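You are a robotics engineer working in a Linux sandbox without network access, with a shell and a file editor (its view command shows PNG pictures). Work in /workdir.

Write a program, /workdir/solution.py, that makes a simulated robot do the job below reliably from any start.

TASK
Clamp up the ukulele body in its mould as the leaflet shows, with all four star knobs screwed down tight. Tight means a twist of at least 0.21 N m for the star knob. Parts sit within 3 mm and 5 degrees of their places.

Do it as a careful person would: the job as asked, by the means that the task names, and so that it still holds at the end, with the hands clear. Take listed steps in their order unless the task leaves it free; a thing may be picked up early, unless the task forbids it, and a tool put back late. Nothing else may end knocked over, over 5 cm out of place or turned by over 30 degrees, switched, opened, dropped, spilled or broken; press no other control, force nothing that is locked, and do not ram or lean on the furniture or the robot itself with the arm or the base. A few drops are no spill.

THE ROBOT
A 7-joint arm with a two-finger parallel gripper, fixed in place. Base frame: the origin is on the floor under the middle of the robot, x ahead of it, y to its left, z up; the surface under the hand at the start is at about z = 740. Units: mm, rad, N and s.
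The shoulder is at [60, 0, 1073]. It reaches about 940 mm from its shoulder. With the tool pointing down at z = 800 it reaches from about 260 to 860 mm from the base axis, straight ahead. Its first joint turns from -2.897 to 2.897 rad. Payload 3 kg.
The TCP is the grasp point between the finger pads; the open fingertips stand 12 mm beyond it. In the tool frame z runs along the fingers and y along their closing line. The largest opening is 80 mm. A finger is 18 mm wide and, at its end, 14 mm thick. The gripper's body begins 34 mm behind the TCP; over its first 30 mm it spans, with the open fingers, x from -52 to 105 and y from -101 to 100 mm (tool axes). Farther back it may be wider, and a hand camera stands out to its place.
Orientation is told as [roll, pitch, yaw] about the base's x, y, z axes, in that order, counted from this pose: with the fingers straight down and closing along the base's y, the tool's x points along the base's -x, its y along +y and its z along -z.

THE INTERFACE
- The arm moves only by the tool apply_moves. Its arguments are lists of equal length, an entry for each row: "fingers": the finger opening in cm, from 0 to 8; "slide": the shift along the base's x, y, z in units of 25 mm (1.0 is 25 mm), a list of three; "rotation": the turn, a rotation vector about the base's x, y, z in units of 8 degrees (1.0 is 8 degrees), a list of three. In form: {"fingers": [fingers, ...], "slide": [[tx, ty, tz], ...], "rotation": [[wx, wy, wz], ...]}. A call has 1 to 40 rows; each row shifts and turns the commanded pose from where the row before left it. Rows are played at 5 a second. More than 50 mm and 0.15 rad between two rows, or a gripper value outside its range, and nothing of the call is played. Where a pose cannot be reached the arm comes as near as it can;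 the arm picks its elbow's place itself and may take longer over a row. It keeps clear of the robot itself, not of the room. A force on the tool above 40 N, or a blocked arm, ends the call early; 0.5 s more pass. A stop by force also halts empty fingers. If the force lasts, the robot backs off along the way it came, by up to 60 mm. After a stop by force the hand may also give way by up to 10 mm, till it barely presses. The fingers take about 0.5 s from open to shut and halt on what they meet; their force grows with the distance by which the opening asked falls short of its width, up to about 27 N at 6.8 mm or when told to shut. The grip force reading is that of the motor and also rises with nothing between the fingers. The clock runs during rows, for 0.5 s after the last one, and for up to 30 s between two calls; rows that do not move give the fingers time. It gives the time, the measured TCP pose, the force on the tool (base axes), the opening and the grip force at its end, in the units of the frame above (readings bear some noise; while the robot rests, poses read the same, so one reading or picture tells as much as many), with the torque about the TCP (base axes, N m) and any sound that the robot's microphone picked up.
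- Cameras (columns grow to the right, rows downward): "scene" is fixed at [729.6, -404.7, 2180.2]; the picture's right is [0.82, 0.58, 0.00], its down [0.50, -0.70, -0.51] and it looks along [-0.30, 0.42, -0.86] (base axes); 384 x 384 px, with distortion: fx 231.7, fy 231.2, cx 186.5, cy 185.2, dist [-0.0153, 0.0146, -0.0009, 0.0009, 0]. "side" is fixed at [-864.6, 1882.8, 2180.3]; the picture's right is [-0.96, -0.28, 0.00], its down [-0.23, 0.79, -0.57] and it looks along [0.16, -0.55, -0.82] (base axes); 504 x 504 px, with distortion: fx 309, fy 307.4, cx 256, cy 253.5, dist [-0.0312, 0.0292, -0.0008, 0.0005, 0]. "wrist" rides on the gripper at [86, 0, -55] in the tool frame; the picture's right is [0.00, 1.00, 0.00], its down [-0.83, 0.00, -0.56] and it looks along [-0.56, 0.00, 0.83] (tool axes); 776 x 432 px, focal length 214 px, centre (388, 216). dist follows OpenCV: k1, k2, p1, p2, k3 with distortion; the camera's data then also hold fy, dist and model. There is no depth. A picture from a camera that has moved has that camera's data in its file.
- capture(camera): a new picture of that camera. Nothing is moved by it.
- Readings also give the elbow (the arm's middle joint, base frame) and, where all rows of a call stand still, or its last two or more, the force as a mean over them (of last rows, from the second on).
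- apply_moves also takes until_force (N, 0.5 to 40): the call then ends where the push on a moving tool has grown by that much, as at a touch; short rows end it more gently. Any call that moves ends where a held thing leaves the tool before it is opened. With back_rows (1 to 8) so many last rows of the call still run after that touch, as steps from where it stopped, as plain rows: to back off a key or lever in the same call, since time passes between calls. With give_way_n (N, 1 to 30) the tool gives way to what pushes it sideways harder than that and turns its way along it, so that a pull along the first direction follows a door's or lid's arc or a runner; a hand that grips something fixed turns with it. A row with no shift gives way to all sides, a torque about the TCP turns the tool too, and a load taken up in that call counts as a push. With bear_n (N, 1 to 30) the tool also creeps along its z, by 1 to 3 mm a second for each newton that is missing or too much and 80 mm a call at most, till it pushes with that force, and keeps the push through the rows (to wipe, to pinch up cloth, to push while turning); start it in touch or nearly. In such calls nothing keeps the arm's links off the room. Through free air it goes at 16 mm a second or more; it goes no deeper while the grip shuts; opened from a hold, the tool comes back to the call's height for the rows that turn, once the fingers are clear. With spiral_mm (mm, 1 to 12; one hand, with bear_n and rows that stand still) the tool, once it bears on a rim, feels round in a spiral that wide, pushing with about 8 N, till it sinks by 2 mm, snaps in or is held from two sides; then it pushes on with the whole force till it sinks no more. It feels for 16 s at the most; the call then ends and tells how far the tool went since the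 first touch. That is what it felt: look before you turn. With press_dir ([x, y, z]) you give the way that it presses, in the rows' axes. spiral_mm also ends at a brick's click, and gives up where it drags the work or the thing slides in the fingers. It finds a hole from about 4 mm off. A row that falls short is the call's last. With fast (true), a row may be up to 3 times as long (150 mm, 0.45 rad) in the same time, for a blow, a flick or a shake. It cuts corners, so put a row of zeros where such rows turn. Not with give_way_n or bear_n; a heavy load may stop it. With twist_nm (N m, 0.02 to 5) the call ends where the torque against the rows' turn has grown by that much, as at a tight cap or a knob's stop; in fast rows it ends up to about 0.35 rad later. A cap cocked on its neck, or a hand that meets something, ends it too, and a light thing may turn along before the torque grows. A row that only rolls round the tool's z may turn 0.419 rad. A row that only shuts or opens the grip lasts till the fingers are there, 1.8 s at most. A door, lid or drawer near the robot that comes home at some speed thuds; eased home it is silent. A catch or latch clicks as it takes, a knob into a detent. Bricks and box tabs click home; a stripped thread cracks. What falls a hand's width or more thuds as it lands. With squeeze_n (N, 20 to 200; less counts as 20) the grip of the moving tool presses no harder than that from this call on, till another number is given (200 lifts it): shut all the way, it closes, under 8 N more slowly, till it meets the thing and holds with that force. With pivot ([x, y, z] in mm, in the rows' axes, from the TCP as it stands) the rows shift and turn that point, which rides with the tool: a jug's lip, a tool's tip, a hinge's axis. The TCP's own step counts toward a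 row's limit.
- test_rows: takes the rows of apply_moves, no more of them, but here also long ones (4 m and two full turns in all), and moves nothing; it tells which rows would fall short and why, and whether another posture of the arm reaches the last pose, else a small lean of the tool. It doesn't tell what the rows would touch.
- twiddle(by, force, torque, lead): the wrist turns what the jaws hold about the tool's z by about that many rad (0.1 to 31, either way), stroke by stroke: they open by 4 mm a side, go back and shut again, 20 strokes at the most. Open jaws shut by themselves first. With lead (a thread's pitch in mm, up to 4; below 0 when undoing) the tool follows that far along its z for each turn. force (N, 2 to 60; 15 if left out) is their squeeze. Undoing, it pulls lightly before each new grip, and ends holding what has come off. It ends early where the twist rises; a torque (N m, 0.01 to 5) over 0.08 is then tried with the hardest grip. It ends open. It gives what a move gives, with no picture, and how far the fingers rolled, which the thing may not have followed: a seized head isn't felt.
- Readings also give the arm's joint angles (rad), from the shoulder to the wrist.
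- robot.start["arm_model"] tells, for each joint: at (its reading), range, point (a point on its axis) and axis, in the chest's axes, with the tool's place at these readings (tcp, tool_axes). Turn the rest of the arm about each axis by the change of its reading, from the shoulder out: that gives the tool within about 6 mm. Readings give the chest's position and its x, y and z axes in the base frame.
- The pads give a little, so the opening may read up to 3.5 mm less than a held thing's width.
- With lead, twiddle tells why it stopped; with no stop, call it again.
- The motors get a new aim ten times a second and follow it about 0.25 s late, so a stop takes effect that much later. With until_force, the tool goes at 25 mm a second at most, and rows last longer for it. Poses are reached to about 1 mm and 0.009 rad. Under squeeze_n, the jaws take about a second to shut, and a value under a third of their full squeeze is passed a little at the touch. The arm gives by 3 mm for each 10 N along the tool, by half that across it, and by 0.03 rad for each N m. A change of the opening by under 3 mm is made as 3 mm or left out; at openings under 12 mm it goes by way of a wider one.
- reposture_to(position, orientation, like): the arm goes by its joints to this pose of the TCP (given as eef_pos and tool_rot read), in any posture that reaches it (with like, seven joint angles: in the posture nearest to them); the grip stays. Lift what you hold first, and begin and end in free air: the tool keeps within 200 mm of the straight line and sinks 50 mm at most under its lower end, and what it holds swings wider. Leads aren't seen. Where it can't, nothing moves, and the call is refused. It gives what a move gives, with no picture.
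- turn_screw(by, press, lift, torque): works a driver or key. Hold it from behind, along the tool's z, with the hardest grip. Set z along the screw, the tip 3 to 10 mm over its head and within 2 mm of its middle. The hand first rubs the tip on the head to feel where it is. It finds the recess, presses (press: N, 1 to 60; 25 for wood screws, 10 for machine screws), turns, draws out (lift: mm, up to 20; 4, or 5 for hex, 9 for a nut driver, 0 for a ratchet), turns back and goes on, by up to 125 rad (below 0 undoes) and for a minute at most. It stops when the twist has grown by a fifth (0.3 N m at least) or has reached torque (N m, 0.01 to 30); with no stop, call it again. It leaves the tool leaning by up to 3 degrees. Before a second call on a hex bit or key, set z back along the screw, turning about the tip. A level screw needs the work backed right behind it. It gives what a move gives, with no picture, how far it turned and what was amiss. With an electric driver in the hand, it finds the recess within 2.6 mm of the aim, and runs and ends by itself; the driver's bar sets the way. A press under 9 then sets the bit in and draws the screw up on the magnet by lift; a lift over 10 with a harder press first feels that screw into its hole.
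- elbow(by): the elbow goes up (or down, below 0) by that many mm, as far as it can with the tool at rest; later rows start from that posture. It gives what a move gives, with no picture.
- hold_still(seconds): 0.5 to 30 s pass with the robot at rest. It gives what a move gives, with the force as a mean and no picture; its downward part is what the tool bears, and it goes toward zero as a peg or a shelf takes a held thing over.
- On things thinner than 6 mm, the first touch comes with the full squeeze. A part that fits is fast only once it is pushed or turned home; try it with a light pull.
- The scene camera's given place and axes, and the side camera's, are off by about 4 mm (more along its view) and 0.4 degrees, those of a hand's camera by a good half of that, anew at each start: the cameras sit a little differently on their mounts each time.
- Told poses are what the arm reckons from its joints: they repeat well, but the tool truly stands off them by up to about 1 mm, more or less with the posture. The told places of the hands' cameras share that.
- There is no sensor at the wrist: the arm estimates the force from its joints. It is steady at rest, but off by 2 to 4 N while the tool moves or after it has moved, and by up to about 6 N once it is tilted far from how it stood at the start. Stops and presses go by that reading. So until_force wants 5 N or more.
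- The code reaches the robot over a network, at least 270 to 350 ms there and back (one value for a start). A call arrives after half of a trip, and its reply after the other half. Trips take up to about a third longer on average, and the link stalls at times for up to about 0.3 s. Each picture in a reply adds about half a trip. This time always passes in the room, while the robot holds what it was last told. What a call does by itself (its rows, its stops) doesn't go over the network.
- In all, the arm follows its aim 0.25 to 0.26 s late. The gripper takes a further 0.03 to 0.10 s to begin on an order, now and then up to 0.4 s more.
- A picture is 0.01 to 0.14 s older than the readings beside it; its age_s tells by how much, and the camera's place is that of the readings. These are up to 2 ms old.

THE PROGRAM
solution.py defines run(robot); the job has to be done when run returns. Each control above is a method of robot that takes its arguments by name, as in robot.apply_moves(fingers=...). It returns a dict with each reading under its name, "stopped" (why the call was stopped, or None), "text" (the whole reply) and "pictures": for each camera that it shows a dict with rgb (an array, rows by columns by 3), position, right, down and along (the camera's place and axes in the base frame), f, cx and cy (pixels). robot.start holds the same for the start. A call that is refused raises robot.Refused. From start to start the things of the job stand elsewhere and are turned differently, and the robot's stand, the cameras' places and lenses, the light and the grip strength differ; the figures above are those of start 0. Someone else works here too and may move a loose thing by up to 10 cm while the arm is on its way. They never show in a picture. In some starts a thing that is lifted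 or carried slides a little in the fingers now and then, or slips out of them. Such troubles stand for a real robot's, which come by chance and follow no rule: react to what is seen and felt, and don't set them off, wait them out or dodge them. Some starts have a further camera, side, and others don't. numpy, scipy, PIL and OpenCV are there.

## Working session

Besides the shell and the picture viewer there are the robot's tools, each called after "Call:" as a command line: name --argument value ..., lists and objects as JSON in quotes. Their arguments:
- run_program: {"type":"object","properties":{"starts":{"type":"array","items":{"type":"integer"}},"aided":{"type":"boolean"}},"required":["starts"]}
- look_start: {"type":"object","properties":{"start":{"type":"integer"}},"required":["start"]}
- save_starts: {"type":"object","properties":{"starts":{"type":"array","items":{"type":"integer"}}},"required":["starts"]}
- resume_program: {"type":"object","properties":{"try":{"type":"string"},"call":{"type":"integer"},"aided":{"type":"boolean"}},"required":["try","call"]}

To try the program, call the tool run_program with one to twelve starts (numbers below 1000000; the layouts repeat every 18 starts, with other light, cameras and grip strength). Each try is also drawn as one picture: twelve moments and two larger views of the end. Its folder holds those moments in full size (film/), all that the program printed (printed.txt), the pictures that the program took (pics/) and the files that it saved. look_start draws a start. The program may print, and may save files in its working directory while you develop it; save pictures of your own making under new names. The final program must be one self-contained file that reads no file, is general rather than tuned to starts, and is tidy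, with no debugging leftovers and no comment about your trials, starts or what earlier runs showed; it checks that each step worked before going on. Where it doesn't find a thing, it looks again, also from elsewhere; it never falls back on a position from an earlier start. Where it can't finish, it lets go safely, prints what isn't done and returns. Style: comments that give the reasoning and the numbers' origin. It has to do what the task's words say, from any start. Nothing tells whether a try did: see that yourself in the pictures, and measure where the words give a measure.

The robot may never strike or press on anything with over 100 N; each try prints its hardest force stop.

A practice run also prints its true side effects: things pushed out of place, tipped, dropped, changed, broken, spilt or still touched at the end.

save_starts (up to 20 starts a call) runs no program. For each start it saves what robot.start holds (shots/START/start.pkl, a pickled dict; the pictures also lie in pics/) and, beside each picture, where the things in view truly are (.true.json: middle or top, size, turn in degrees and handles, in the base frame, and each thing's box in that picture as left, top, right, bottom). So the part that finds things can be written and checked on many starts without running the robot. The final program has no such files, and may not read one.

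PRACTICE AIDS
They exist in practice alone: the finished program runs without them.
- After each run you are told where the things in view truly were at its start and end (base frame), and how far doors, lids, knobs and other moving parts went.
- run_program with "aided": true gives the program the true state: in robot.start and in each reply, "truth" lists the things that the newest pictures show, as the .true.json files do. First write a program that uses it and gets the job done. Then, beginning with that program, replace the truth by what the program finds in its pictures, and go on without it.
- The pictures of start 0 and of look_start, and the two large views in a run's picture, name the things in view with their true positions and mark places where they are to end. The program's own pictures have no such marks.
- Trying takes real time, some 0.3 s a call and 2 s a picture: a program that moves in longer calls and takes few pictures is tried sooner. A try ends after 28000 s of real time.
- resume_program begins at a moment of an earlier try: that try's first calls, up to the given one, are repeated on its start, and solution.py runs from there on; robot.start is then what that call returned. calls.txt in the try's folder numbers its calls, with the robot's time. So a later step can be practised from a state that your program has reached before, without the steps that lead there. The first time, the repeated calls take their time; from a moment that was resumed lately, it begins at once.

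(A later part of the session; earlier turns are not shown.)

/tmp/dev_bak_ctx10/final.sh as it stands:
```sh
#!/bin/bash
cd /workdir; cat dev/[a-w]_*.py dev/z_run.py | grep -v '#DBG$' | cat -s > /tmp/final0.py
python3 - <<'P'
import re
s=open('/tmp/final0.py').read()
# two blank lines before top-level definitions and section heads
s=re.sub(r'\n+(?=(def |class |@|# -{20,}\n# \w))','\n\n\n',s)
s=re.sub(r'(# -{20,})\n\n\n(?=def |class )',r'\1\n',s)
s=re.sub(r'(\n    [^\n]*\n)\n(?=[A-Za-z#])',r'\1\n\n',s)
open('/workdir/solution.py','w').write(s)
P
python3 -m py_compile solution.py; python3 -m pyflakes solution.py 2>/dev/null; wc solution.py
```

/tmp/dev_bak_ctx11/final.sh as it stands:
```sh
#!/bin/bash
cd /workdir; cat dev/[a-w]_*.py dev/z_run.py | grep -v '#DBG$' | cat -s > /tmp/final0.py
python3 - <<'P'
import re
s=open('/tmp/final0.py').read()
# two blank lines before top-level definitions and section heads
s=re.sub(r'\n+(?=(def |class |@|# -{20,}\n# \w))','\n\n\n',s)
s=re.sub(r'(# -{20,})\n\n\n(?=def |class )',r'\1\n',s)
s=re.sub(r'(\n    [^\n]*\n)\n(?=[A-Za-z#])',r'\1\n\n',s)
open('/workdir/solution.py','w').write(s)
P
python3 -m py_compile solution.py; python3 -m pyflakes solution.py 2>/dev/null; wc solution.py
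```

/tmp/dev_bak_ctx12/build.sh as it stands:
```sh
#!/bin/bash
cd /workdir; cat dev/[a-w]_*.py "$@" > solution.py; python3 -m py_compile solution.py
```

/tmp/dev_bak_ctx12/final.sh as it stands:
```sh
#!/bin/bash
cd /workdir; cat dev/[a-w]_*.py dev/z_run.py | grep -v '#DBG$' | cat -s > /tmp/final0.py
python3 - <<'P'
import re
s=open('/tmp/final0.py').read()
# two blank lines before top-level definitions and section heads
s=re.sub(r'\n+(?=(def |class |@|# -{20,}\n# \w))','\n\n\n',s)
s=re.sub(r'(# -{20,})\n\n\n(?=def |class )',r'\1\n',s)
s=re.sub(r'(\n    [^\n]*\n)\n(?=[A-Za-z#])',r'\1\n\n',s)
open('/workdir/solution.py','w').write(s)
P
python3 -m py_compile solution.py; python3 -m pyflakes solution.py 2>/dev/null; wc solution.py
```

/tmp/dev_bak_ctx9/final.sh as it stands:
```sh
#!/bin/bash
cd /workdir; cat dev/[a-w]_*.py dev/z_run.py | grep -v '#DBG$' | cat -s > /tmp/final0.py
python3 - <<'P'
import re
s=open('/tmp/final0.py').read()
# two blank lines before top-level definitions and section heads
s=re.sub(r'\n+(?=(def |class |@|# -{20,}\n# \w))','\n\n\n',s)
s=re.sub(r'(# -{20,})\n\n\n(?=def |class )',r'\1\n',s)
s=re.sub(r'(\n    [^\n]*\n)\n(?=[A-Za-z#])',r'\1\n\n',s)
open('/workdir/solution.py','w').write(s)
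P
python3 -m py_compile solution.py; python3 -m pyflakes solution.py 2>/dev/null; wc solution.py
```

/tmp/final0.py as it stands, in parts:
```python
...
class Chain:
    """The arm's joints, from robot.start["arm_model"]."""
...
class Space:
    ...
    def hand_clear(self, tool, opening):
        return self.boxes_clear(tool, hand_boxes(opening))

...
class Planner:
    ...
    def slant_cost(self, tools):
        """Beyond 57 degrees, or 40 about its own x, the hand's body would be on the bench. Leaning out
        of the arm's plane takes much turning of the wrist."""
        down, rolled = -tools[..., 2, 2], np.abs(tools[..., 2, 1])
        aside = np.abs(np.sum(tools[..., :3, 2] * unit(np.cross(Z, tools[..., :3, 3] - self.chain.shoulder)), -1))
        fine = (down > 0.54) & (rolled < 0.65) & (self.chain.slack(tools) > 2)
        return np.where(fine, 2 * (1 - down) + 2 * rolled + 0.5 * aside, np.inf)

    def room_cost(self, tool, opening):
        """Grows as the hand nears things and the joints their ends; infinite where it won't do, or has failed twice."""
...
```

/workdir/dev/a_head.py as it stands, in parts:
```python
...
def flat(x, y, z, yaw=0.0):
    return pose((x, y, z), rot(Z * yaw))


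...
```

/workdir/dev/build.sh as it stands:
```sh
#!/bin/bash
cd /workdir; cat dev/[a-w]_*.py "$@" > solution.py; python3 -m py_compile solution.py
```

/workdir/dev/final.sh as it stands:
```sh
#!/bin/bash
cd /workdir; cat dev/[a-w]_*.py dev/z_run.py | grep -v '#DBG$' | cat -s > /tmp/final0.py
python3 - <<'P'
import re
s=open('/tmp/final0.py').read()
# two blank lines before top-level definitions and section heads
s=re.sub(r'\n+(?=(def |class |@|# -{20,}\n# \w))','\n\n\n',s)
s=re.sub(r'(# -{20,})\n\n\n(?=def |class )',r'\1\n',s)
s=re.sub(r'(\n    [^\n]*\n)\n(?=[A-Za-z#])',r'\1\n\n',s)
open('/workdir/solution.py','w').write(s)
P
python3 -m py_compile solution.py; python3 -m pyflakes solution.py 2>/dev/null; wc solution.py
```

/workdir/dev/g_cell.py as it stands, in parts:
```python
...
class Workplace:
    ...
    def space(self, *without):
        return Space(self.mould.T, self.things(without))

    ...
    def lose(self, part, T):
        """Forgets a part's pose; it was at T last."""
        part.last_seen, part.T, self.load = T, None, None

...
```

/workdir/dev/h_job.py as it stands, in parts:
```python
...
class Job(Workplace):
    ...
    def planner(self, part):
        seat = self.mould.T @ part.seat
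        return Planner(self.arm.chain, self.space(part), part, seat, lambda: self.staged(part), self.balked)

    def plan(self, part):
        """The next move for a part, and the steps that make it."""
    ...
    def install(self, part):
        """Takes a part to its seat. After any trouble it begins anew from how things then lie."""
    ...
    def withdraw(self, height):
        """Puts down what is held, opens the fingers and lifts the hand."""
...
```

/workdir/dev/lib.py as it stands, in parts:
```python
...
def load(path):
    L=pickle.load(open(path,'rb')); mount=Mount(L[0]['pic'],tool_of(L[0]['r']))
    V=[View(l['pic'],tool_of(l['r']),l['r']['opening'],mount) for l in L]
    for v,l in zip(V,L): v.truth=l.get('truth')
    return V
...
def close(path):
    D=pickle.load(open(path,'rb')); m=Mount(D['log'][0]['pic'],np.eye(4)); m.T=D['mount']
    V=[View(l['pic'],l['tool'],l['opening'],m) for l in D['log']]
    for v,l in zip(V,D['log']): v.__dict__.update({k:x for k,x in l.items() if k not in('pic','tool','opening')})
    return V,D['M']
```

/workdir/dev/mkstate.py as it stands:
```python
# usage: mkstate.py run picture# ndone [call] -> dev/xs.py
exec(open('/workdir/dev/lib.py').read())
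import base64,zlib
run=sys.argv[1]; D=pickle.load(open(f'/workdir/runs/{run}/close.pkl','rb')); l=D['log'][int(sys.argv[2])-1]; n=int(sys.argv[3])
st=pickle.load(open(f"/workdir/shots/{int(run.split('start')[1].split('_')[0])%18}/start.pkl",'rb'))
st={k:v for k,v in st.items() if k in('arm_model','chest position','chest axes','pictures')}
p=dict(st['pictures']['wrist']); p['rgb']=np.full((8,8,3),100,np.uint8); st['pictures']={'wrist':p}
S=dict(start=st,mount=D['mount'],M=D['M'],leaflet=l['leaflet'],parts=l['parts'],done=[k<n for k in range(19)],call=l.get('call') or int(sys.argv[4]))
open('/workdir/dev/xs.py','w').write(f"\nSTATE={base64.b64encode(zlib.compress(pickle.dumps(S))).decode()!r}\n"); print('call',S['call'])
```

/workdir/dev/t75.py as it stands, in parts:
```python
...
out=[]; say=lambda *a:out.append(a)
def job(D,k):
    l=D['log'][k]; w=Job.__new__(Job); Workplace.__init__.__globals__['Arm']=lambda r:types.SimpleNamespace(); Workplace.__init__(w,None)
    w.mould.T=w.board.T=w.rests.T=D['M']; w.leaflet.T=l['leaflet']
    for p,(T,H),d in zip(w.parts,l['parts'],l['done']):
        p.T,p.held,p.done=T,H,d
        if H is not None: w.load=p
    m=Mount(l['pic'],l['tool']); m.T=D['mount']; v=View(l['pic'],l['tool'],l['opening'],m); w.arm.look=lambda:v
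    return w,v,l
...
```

```bash
cd /workdir; cat dev/e_arm.py | sed -n 1,348p
```

```text
# ----------------------------------------------------------------------------
# The arm: what it reaches, what it would touch, and how it is moved
# ----------------------------------------------------------------------------
class Trouble(Exception):
    """A step didn't go as meant."""


class Dropped(Trouble):
    """The part has left the fingers."""


class Stuck(Trouble):
    """Trying again won't help."""


class Chain:
    """The arm's joints, from robot.start["arm_model"]."""

    def __init__(self, start):
        model = start["arm_model"]
        chest = pose(start["chest position"], np.array(start["chest axes"]).T)
        self.rest, self.range = np.array(model["at"]), np.array(model["range"])
        self.point = carry(chest, model["point"])
        self.axis = unit(model["axis"]) @ chest[:3, :3].T
        self.tool = chest @ pose(model["tcp"], squared(np.array(model["tool_axes"]).T))
        self.twist = np.zeros((7, 4, 4))
        self.twist[:, :3] = [np.c_[np.cross(np.eye(3), a), np.cross(p, a)] for p, a in zip(self.point, self.axis)]
        self.shoulder, elbow, wrist = self.point[[0, 3, 5]]
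        self.span = np.linalg.norm(elbow - self.shoulder) + np.linalg.norm(wrist - elbow)
        self.wrist = carry(inv(self.tool), wrist)

    def slack(self, tools):
        """How far the arm is from full stretch at these poses. The wrist stands off the tool's axis,
        on whichever side the shoulder is."""
        x, y, z = np.einsum("...ij,...i->j...", tools[..., :3, :3], self.shoulder - tools[..., :3, 3])
        return self.span - np.hypot(z - self.wrist[2], np.hypot(x, y) - np.hypot(*self.wrist[:2]))

    def forward(self, q):
        """The tool's pose, and each joint's point and axis."""
        turn = (q - self.rest)[:, None, None]
        links = np.eye(4) + np.sin(turn) * self.twist + (1 - np.cos(turn)) * (self.twist @ self.twist)
        for k in range(1, 7):
            links[k] = links[k - 1] @ links[k]
        points, axes = (links[:, :3, :3] @ np.dstack([self.point, self.axis])).transpose(2, 0, 1)
        return links[6] @ self.tool, points + links[:, :3, 3], axes

    def solve(self, T, q, lift=0.0):
        """Joint angles near q that reach T, or None. `lift` draws the elbow up on the way. A joint at
        its stop is left out, which near the base swings the elbow aside, as the robot does too.
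        The last joint's stops are left to the caller."""
        low, high = np.vstack([self.range[:6] + [0.02, -0.02], [-np.inf, np.inf]]).T
        damping, elbow = 50 * np.eye(6), np.eye(7)[2]
        for _ in range(50):
            tool, points, axes = self.forward(q)
            error = gap(tool, T) * [1, 1, 1, 200, 200, 200]      # a rad counts as 200 mm
            if error @ error < 0.25:
                return q
            J, free = np.vstack([np.cross(axes, tool[:3, 3] - points).T, 200 * axes.T]), np.ones(7)
            for _ in range(2):
                inverse = (J * free).T @ np.linalg.inv((J * free) @ J.T + damping)
                step = inverse @ error - lift * free.min() * q[2] * (elbow - inverse[2] @ J)
                free = free * ~((q <= low) & (step < 0) | (q >= high) & (step > 0))
                if free.all():
                    break
            q = np.clip(q + step / max(1, np.abs(step).max() / 0.4), low, high)

    def roll_left(self, q):
        """How far the last joint is from its nearer stop."""
        return min(q[6] - self.range[6, 0], self.range[6, 1] - q[6])

    def fold_left(self, q):
        """How far the elbow is from being folded up to its stop."""
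        return self.range[3, 1] - q[3]

    def posture(self, T):
        """The elbow-up posture for T, or None. Where the elbow has to swing aside it may go either way, so
        both must do, and not by over 1.25 rad. The last joint keeps some play for an elbow that strays."""
        if self.slack(T) < 0:
            return None
        bearing = np.arctan2(T[1, 3], T[0, 3] - self.shoulder[0])
        for swing in (0.3, -0.3):
            q = np.array([bearing - swing, 0.4, swing, 1.8, 0, 0.94, 0])
            q[6] = rotvec(self.forward(q)[0][:3, :3].T @ T[:3, :3])[2]
            q = self.solve(T, q, lift=0.5)
            if q is None:
                return None
            q[6] = self.range[6].mean() + wrap(q[6] - self.range[6].mean())
            if self.roll_left(q) < 0.25 or self.fold_left(q) < 0.03 and abs(q[2]) > 1.25:
                return None
            if self.fold_left(q) > 0.1:
                break
        return q

    def direct(self, start, end):
        """Whether the robot would go straight in the joints' angles between two postures. It seeks a way
        of its own where the tool would stray by 200 mm or sink by 50."""
        points = np.array([self.forward(q)[0][:3, 3] for q in np.linspace(start, end, 30)])
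        strays = cdist(points, np.linspace(points[0], points[-1], 30)).min(1).max()
        return strays < 150 and points[:, 2].min() > points[[0, -1], 2].min() - 35

    def balls(self, q):
        """Wrist and forearm as balls (x, y, z, radius); the forearm bulges along the wrist's axis."""
        _, points, axes = self.forward(q)
        back = unit(points[3] - points[5])
        sizes = ((0, 0, 60), (0, 65, 55), (0, -65, 55), (80, 50, 55), (80, -50, 55), (170, 0, 75), (270, 0, 70))
        return np.array([np.r_[points[5] + along * back + aside * axes[5], radius] for along, aside, radius in sizes])


def hand_boxes(opening):
    """The hand as rounded boxes (x0, x1, y0, y1, z0, z1, radius) in the tool's frame."""
    half = opening / 2
    finger = [(9, 14, -6, 12), (10, 22, -17, -6), (10.5, 28, -34, -17)]      # half width, thickness, z0, z1
    return np.array([(-x, x, half, half + y, z0, z1, 0) for x, y, z0, z1 in finger]
                    + [(-x, x, -half - y, -half, z0, z1, 0) for x, y, z0, z1 in finger]
                    + [(-19, 19, -96, 96, -58, -39, 5), (-26, 26, -97, 97, -100, -62, 7),      # body
                       (-52, 0, -20, 20, -85, -45, 0), (21, 89, 0, 0, -63, -63, 17),           # its lug, the camera
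                       (-30, 30, -40, 40, -130, -130, 35), (0, 0, 0, 0, -215, -150, 52)])      # flange, last joint


def nearest(points, boxes):
    """How near the points come to the rounded boxes."""
    out = np.maximum(np.maximum(boxes[:, 0:6:2] - points[:, None], points[:, None] - boxes[:, 1:6:2]), 0)
    return np.min(np.sqrt(np.einsum("ijk,ijk->ij", out, out)) - boxes[:, 6], initial=np.inf)


class Space:
    """What stands around, for telling how near the robot comes to it."""
    ROOMY = 20.0      # larger clearances aren't told apart

    def __init__(self, mould, things):
        self.to_mould = inv(mould)
        self.cloud = np.vstack([np.zeros((0, 3))] + [carry(t.T, t.skin) for t in things])
        self.columns = np.vstack([self.cloud.T, np.ones(len(self.cloud))]).astype(np.float32, order="C")

    def level(self, points):
        """The height of the workboard or the bench under each point."""
        x, y, _ = carry(self.to_mould, points).T
        return np.where((x > BOARD_X[0]) & (x < BOARD_X[1]) & (np.abs(y) < BOARD_Y), BOARD, BENCH)

    def on_mould(self, points):
        return np.all(np.abs(carry(self.to_mould, points)[..., :2]) < MOULD[0].high[:2], -1)

    def ground(self, points):
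        """The bench beyond the work isn't surveyed, so it is taken to be piled with things: low ones
        at the two ends, tall ones along the wall."""
        x, y, _ = carry(self.to_mould, points).T
        return self.level(points) + np.max([70 * (y < -550), 20 * (y > 610), 80 * (x > 440), 220 * (x > 540)], 0)

    def sunk(self, thing, T):
        """How deep a thing at T would stick in the bench, or the other things in its first prism."""
        points, depth = carry(T, thing.skin), thing.shape[0].depths(carry(inv(T), self.cloud))
        # A point just over the workboard's edge may belong to a thing that leans on it.
        under = np.min([self.level(points + step) for step in 2.5 * np.vstack([np.eye(3)[:2], -np.eye(3)[:2]])], 0)
        return max(np.max(under - points[:, 2]), 2 * depth.max(initial=0))

    def over_ground(self, poses, boxes):
        """How far the boxes stay above the ground, for each of these poses."""
        corners = np.where(CORNERS[:, None], boxes[:, 0:6:2], boxes[:, 1:6:2]).reshape(-1, 3)
        points = (corners @ poses[:, :3, :3].transpose(0, 2, 1) + poses[:, None, :3, 3]).reshape(-1, 3)
        return np.min((points[:, 2] - self.ground(points)).reshape(len(poses), -1) - np.tile(boxes[:, 6], 8), 1)

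    def boxes_clear(self, T, boxes):
        clear = self.over_ground(T[None], boxes)[0]
        if clear < 0:
            return clear
        local = inv(T)[:3].astype(np.float32) @ self.columns
        reach = boxes[:, 6:] + self.ROOMY
        low, high = np.float32([(boxes[:, 0:6:2] - reach).min(0), (boxes[:, 1:6:2] + reach).max(0)])[..., None]
        return min(clear, self.ROOMY, nearest(local[:, np.all((local > low) & (local < high), 0)].T, boxes))

    def balls_clear(self, balls):
        under = balls[:, 2] - balls[:, 3]
        high = self.cloud[self.columns[2] > under.min() - self.ROOMY]
        away = cdist(high, balls[:, :3]) - balls[:, 3]
        return min(np.min(under - self.ground(balls[:, :3])), np.min(away, initial=self.ROOMY))

    def hand_clear(self, tool, opening):
        return self.boxes_clear(tool, hand_boxes(opening))

    def thing_clear(self, thing, T):
        return self.boxes_clear(T, np.r_[np.c_[thing.low, thing.high].ravel(), 0][None])


def between(A, B, pace=35.0, spin=0.0):
    """Poses from A (left out) to B, a row apart. The turn about the vertical is made apart from
    the rest, so that a `spin` of a whole turn can send it the other way round."""
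    turn = B[:3, :3] @ A[:3, :3].T
    yaw = np.arctan2(turn[1, 0] - turn[0, 1], turn[0, 0] + turn[1, 1])
    lean, way = rotvec(rot(-Z * yaw) @ turn), B[:3, 3] - A[:3, 3]
    yaw -= spin * np.sign(yaw)
    rows = int(max(np.linalg.norm(way), 250 * (abs(yaw) + np.linalg.norm(lean))) / pace) + 1
    return [pose(A[:3, 3] + t * way, rot(Z * yaw * t) @ rot(lean * t) @ A[:3, :3])
            for t in np.arange(1, rows + 1) / rows]


class Arm:
    def __init__(self, robot):
        self.robot, self.chain = robot, Chain(robot.start)
        self.note(robot.start)
        self.aim, self.fingers = self.tool, 80.0      # what the robot was last told
        picture = robot.start["pictures"]["wrist"]
        self.mount = Mount(picture, self.tool)
        self.first_view = View(picture, self.tool, self.opening, self.mount)

    def note(self, reply):
        self.tool = pose(reply["eef_pos"], Rotation.from_euler("xyz", reply["tool_rot"]).as_matrix() @ DOWN)
        self.joints, self.force = np.array(reply["joint angles"]), np.array(reply["force"])
        self.opening, self.reply = reply["opening"], reply

    def rest(self):
        """Waits for the arm to settle: the wrist still turns a little after a move's reply."""
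        self.note(self.robot.hold_still(seconds=0.5))

    def look(self):
        self.rest()
        return View(self.robot.capture(camera="wrist")["pictures"]["wrist"], self.tool, self.opening, self.mount)

    def play(self, poses, **options):
        """Goes through the poses, a row each. Returns why the robot stopped short, if it did."""
        for first in range(0, len(poses), 40):
            rows = poses[first:first + 40]
            steps = np.array([gap(A, B) for A, B in zip([self.aim] + rows, rows)])
            slide, rotation = (steps[:, :3] / 25).tolist(), (steps[:, 3:] / deg(8)).tolist()
            fingers = [self.fingers / 10] * len(rows)
            self.note(self.robot.apply_moves(fingers=fingers, slide=slide, rotation=rotation, **options))
            self.aim = rows[-1]
            if self.reply["stopped"]:
                return self.halted()

    def halted(self):
        """Why the last call was stopped, if it was. The robot's aim is then where it stands."""
        stopped = self.reply["stopped"]
        if stopped:
            self.aim = self.tool
            if "left the tool" in stopped:
                raise Dropped("a part slipped from the fingers")
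        return stopped

    def glide(self, poses):
        """Moves through free air."""
        self.landed(self.play(poses + poses[-1:] * 2))

    def landed(self, stopped):
        off, turned = apart(self.aim, self.tool)
        # A landing has a lasting error of up to 1.5 mm and a chance one of 0.3 mm. Later steps
        # are counted from where the arm truly got, less some of the chance.
        self.aim = nudged(self.aim, gap(self.aim, self.tool) * (1 if off > 0.8 or turned > 0.006 else 0.6))
        if stopped or off > 6 or turned > 0.05:
            raise Trouble(stopped or "the arm didn't get where it was sent")

    def line(self, goal, pace=20.0):
        self.glide(between(self.aim, goal, pace))

    def creep(self, goal, pace=3.0):
        """Moves till it touches something: 8 N is twice the error of the force reading."""
        return self.play(between(self.aim, goal, pace), until_force=8)

    def set_fingers(self, opening):
        self.fingers = opening
        self.play([self.aim])

    def follows(self, poses, q, needed, space, load):
        """The posture after following the poses from q, if each is in reach and as clear as needed."""
        for T, least in zip(poses, np.broadcast_to(needed, len(poses))):
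            q = self.chain.solve(T, q)
            if q is None or self.chain.roll_left(q) < 0.03 or self.clearance(T, q, space, load) < least:
                return None
        return q

    def clearance(self, T, q, space, load):
        return min(space.hand_clear(T, max(self.opening, self.fingers)), space.balls_clear(self.chain.balls(q)),
                   space.thing_clear(load, T @ load.held) if load else space.ROOMY)

    def routes(self, goal, end, space, load):
        """Ways to the goal, lowest first, that go straight up, across and straight down: the rows up, the
        posture after them, the two ends of the way across, the rows down and the clearance that these need."""
        start = self.aim
        at_start, at_goal = self.clearance(start, self.joints, space, load), self.clearance(goal, end, space, load)
        for least, rise in itertools.product((6, 0.5), (0, 25, 55, 90, 140, 210)):
            A, B = (raised(T, max(start[2, 3], goal[2, 3]) + rise - T[2, 3]) for T in (start, goal))
            up = between(start, A)
            q = self.follows(up, self.joints, min(least, at_start - 1), space, load)
            if q is not None:
                yield up, q, B, between(B, goal), min(least, at_goal - 1)

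    def by_rows(self, goal, end, space, load, inwards):
        """Rows to the goal, with the way across clear by 12 mm and bowed towards the robot by `inwards`,
        and the posture that they end in."""
        for (up, q, B, down, needed), spin in itertools.product(self.routes(goal, end, space, load), (0, 2 * np.pi)):
            across = between(up[-1], B, spin=spin)
            bow = inwards * np.sin(np.pi * np.arange(1, len(across) + 1) / len(across))
            across = [shifted(T, -by * unit(T[:3, 3] * [1, 1, 0])) for T, by in zip(across, bow)]
            across = [T for a, b in zip(up[-1:] + across, across) for T in between(a, b, 40)]
            last = self.follows(across + down, q, [12] * (len(across) - 1) + [needed] * (len(down) + 1), space, load)
            if last is not None:
                return up + across + down, last
        return None, None

    def hop(self, end, T):
        """Goes straight in the joints' angles to a posture with the tool at T, and tells whether it got there.
        A way that the robot wouldn't keep to, or refuses, is made in halves."""
        if self.chain.direct(self.joints, end):
            angles = Rotation.from_matrix(T[:3, :3] @ DOWN).as_euler("xyz")
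            with contextlib.suppress(self.robot.Refused):
                self.note(self.robot.reposture_to(position=T[:3, 3].tolist(), orientation=angles.tolist(),
                                                  like=end.tolist()))
                say('  hopped', self.joints - end, gap(T, self.tool) * DEG)  #DBG
                self.aim = T
                self.landed(self.halted())
                return True
        say('  HALVED', self.joints, end, self.chain.direct(self.joints, end))  #DBG
        middle = (self.joints + end) / 2
        return np.abs(end - middle).max() > 0.2 and self.hop(middle, self.chain.forward(middle)[0]) and self.hop(end, T)

    def by_joints(self, goal, end, space, load, wide):
        """Goes to the goal, across by the joints, if that way is clear, and direct or allowed to swing `wide`.
        Tells whether it did."""
        for up, q, B, down, needed in self.routes(goal, end, space, load):
            over = self.follows(between(goal, B), end, needed, space, load)
            if over is None or not (wide or self.chain.direct(q, over)):
                continue
            postures = np.linspace(q, over, int(np.abs(over - q).max() / 0.06) + 2)
            if all(self.clearance(self.chain.forward(posture)[0], posture, space, load) > 15 for posture in postures):
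                say('  hop', q, over, 'WIDE' * wide)  #DBG
                self.glide(up)
                if not self.hop(over, B):
                    return False
                self.glide(down)
                return True
        return False

    def travel(self, goal, space, load=None):
        """Goes to the goal by a clear way, and tells whether there was one. In rows the robot picks its own
        elbow and wrist, which wind up from move to move. Where they would end far from the posture that
        the plans expect, or can't follow, it goes by its joints."""
        end = self.chain.posture(goal)
        if end is None:
            return False
        rows, last = self.by_rows(goal, end, space, load, 0)
        if (rows is None or np.abs(last - end).max() > 0.7) and self.by_joints(goal, end, space, load, False):
            return True
        # A bow leads round the leaflet, or round the robot's own base.
        for inwards in (0, 130, -80):
            rows, _ = self.by_rows(goal, end, space, load, inwards)
            if rows:
                self.glide(rows)
                return True
        return self.by_joints(goal, end, space, load, True)
```

```bash
cd /workdir; cat > dev/t78.py <<'E'
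__name__='x'
exec(open('/workdir/dev/t75.py').read())
D=pickle.load(open('runs/060_start241/close.pkl','rb')); L=D['log']
w,v,l=job(D,78); st=pickle.load(open('shots/%d/start.pkl'%(241%18),'rb')); w.arm.chain=Chain(st); w.balked=[]
p=w.parts[8]; p.T=pickle.load(open('/tmp/T.pkl','rb')); P=w.planner(p)
for g in p.grips:
    t=p.T@g.T; print(g.T[:3,3],P.slant_cost(t),P.space.hand_clear(t,g.before),P.room_cost(t,g.before))
m,steps=w.plan(p); print(out[-1])
E
python3 dev/t78.py
```

```text
[ 36.54 -36.03  10.5 ] 1.0867974380243903 4.88155852809901 1.4565584162772047
[ 36.54 -36.03  10.5 ] 1.0867974380243903 4.88155852809901 1.1970127804115351
[ 36.54 -36.03  11.7 ] 1.086706455417442 6.027879535708801 1.3389437143571783
[ 36.54 -36.03  11.7 ] 1.086706455417442 6.027879535708801 1.0797570633873406
[-36.54 -36.03  10.5 ] 0.8539219698535889 14.8006591796875 0.783024634063558
[-36.54 -36.03  10.5 ] 0.8539219698535889 14.8006591796875 inf
[-36.54 -36.03  11.7 ] 0.8538197218498448 16.00067138671875 0.7796183198057225
[-36.54 -36.03  11.7 ] 0.8538197218498448 16.00067138671875 inf
('plan', 'soundboard', 'stops', 0, 'cost', np.float64(3.0795609537157578), 'grip', array([-36.54, -36.03,  10.5 ]), array([-0.98,  0.21,  0.  ]), 'tilt', array([24.8,  0. ]))
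```

```bash
cd /workdir; python3 dev/mkstate.py 060_start241 68 8; cat > dev/x16.py <<'E'

def main(w):
    p=w.parts[8]; w.lose(p, w.mould.T@flat(12.11,99.43,887,0.4))
    w.install(p); w.install(w.parts[9]); w.withdraw(100); print('done')
E
dev/build.sh dev/x4.py dev/xs.py dev/x16.py; sed -n 300,307p runs/060_start241/calls.txt | cut -c1-200
```

```text
call 299
300 674.2 s apply_moves
301 676.6 s apply_moves
302 678.4 s apply_moves
303 680.7 s apply_moves
304 684.0 s apply_moves
305 688.1 s apply_moves
306 689.5 s hold_still
307 689.9 s capture
```

Call:
resume_program --try "060_start241" --call 304

```text
start 241: the program ran to its end; ended at 836 s after 56 calls; force stops 1, the hardest at 40 N; side effects: none; picture: runs/061_start241/film.png
truly, at the start (base frame, mm): bent side middle [565.0, 109.0, 778.0], turned -135.0 degrees; bent side middle [484.0, 190.0, 778.0], turned -135.0 degrees; neck block middle [723.0, 336.0, 751.0], turned -116.0 degrees; tail block middle [763.0, 308.0, 747.0], turned -125.0 degrees; waist spreader middle [704.0, 244.0, 765.0], turned 45.0 degrees; medium brace middle [730.0, 153.0, 766.0], turned -45.0 degrees; short brace middle [672.0, 212.0, 766.0], turned 45.0 degrees; long brace middle [603.0, 26.0, 766.0], turned -45.0 degrees; soundboard middle [157.0, 564.0, 768.0], turned 45.0 degrees; clamp bar middle [435.0, 463.0, 787.0], turned 45.0 degrees; clamp bar middle [472.0, 500.0, 787.0], turned 45.0 degrees; star knob middle [-43.0, 609.0, 762.0], turned -10.0 degrees; star knob middle [2.0, 641.0, 762.0], turned -45.0 degrees; star knob middle [23.0, 693.0, 762.0], turned -62.0 degrees; star knob middle [136.0, 782.0, 762.0], turned 20.0 degrees; body mould middle [324.0, 352.0, 800.0],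 turned -45.0 degrees
truly, at the end (base frame, mm): bent side middle [354.0, 382.0, 787.0], turned -45.0 degrees; bent side middle [294.0, 322.0, 787.0], turned -45.0 degrees; neck block middle [395.0, 281.0, 787.0], turned 135.0 degrees; tail block middle [250.0, 426.0, 787.0], turned -44.0 degrees; waist spreader middle [342.0, 333.0, 774.0], turned -45.0 degrees; medium brace middle [381.0, 295.0, 806.0], turned -45.0 degrees; short brace middle [330.0, 346.0, 806.0], turned -45.0 degrees; long brace middle [285.0, 391.0, 806.0], turned -45.0 degrees; soundboard middle [324.0, 352.0, 813.0], turned -45.0 degrees; clamp bar middle [284.0, 392.0, 822.0], turned -45.0 degrees; clamp bar middle [472.0, 500.0, 787.0], turned 45.0 degrees; thick washer middle [13.0, 581.0, 764.0], turned -45.0 degrees; thick washer middle [62.0, 631.0, 764.0], turned -45.0 degrees; thick washer middle [112.0, 680.0, 764.0], turned -45.0 degrees; thick washer middle [161.0, 730.0, 764.0], turned -45.0 degrees; star knob middle [-43.0, 609.0, 762.0], turned -10.0 degrees
done
```

```bash
cd /workdir; dev/final.sh; grep -n "say(\|DBG\|truth\|pickle\|traceback\|open(" solution.py; awk 'length>120{print FNR}' solution.py; sed -n 1,48p solution.py; cp solution.py /tmp/solution_062.py; for r in runs/060_start{238,245,250}; do grep "stroke True" $r/log.txt | tail -8 | cut -c1-140; echo; done
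```

```text
  2257  16848 123966 solution.py
"""Clamps up a ukulele body in its mould, in the order of the leaflet: two sides, neck and tail block,
waist spreader, three braces, soundboard, two clamp bars, four washers and four star knobs.

Everything is found with the hand's camera, by fitting the kit's shapes to the edges in its pictures.
Each part is looked at before it is taken, in the fingers, and in its seat. One that has been moved or
has fallen is searched for, and one that lies badly is set down and taken anew till it stands upright.
The knobs are screwed down crosswise till their lobes force the jaws apart, which takes over 0.21 N m.
"""
import contextlib
import functools
import itertools

import cv2
import numpy as np
from scipy.interpolate import CubicSpline
from scipy.spatial import KDTree
from scipy.spatial.distance import cdist
from scipy.spatial.transform import Rotation


# ----------------------------------------------------------------------------
# Poses: 4 x 4 matrices, mm and rad
# ----------------------------------------------------------------------------
X, Y, Z = np.eye(3)
DOWN = np.diag([-1.0, 1.0, -1.0])       # the tool's axes when tool_rot reads zero
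CORNERS = np.array(list(itertools.product((False, True), repeat=3)))
deg = np.radians


def unit(v):
    v = np.asarray(v, float)
    return v / np.maximum(np.linalg.norm(v, axis=-1, keepdims=True), 1e-12)


def rot(vector):
    return Rotation.from_rotvec(vector).as_matrix()


def rotvec(R):
    axis, cosine = np.array([R[2, 1] - R[1, 2], R[0, 2] - R[2, 0], R[1, 0] - R[0, 1]]) / 2, (R.trace() - 1) / 2
    sine = np.sqrt(axis @ axis) + 1e-15
    # The short cut saves much time in planning, but loses its digits near half a turn.
    return axis * np.arctan2(sine, cosine) / sine if cosine > -0.9 else Rotation.from_matrix(R).as_rotvec()


def squared(axes):
    """The rotation nearest to three rounded axes."""
    u, _, vt = np.linalg.svd(axes)
[136 c846 1263s]     stroke True 9 None [0.08 0.18 0.28] [-4.3 -5.6  3.6] 25.7 28.1
[137 c858 1279s]     stroke True 9 None [0.2  0.15 0.26] [-2.2 -1.2  2. ] 25.7 28.1
[138 c870 1295s]     stroke True 9 None [0.22 0.05 0.24] [-2.3 -0.2  2.3] 26.1 27.7
[139 c882 1310s]     stroke True 9 None [0.41 0.23 0.23] [-0.4 -1.1  1. ] 25.7 27.7
[140 c892 1321s]     stroke True 3 None [0.31 0.03 0.3 ] [ 2.  -1.2  1.8] 25.7 28.1
[141 c903 1334s]     stroke True 6 None [ 0.3  -0.27  0.3 ] [-1.  -1.5  1.3] 25.7 27.4
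[142 c913 1344s]     stroke True 3 None [ 0.09 -0.04  0.39] [-2.1 -1.4  0.7] 25.7 27.7
[143 c923 1354s]     stroke True 3 None [-0.07  0.02  0.23] [ 1.6 -0.9  1.7] 26.1 28.1

[154 c892 1466s]     stroke True 3 None [ 0.16 -0.06  0.42] [-1.1 -0.9  0.7] 26.0 28.9
[155 c902 1476s]     stroke True 3 None [ 0.03 -0.28  0.46] [-1.5 -0.7  1.1] 26.0 28.4
[156 c913 1488s]     stroke True 6 None [ 0.03 -0.37  0.27] [-0.6 -2.6  2.5] 26.0 28.1
[157 c924 1499s]     stroke True 6 None [ 0.27 -0.49  0.33] [-2.8  0.2  1.8] 26.0 28.5
[158 c934 1509s]     stroke True 3 None [-0.07 -0.37  0.44] [-1.   2.1  1.1] 25.9 28.7
[159 c944 1518s]     stroke True 3 None [-0.01 -0.02  0.49] [-2.1 -1.1  1.7] 26.0 28.8
[160 c954 1527s]     stroke True 3 None [ 0.13 -0.04  0.43] [-0.7 -0.1  0.4] 26.0 28.8
[161 c964 1536s]     stroke True 3 None [-0.19 -0.13  0.53] [-2.5 -1.5  1. ] 26.0 28.4

[126 c818 1360s]     stroke True 9 None [-0.36  0.29  0.64] [-2.4 -0.8  1.6] 25.8 27.8
[127 c834 1384s]     stroke True 21 None [-0.15  0.02  0.77] [-4.2  1.1  1.5] 25.8 28.1
[128 c849 1405s]     stroke True 18 None [-0.19 -0.06  0.61] [-3.3 -2.3 -0.6] 25.8 29.0
[129 c861 1421s]     stroke True 9 None [ 0.05 -0.3   0.66] [-3.8 -3.5 -0.8] 25.8 28.1
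[130 c871 1432s]     stroke True 3 None [-0.18  0.08  0.67] [-5.8  0.   0.8] 25.8 28.1
[131 c882 1444s]     stroke True 6 None [-0.19  0.1   0.59] [-3.9 -2.5  0.8] 25.8 28.1
[132 c894 1454s]     stroke True 3 None [-0.41  0.27  0.64] [ 1.3  1.7 -1.6] 25.8 28.1
[133 c904 1465s]     stroke True 3 None [ 0.15 -0.08  0.72] [-1.2 -3.3 -0.6] 25.8 28.1
```

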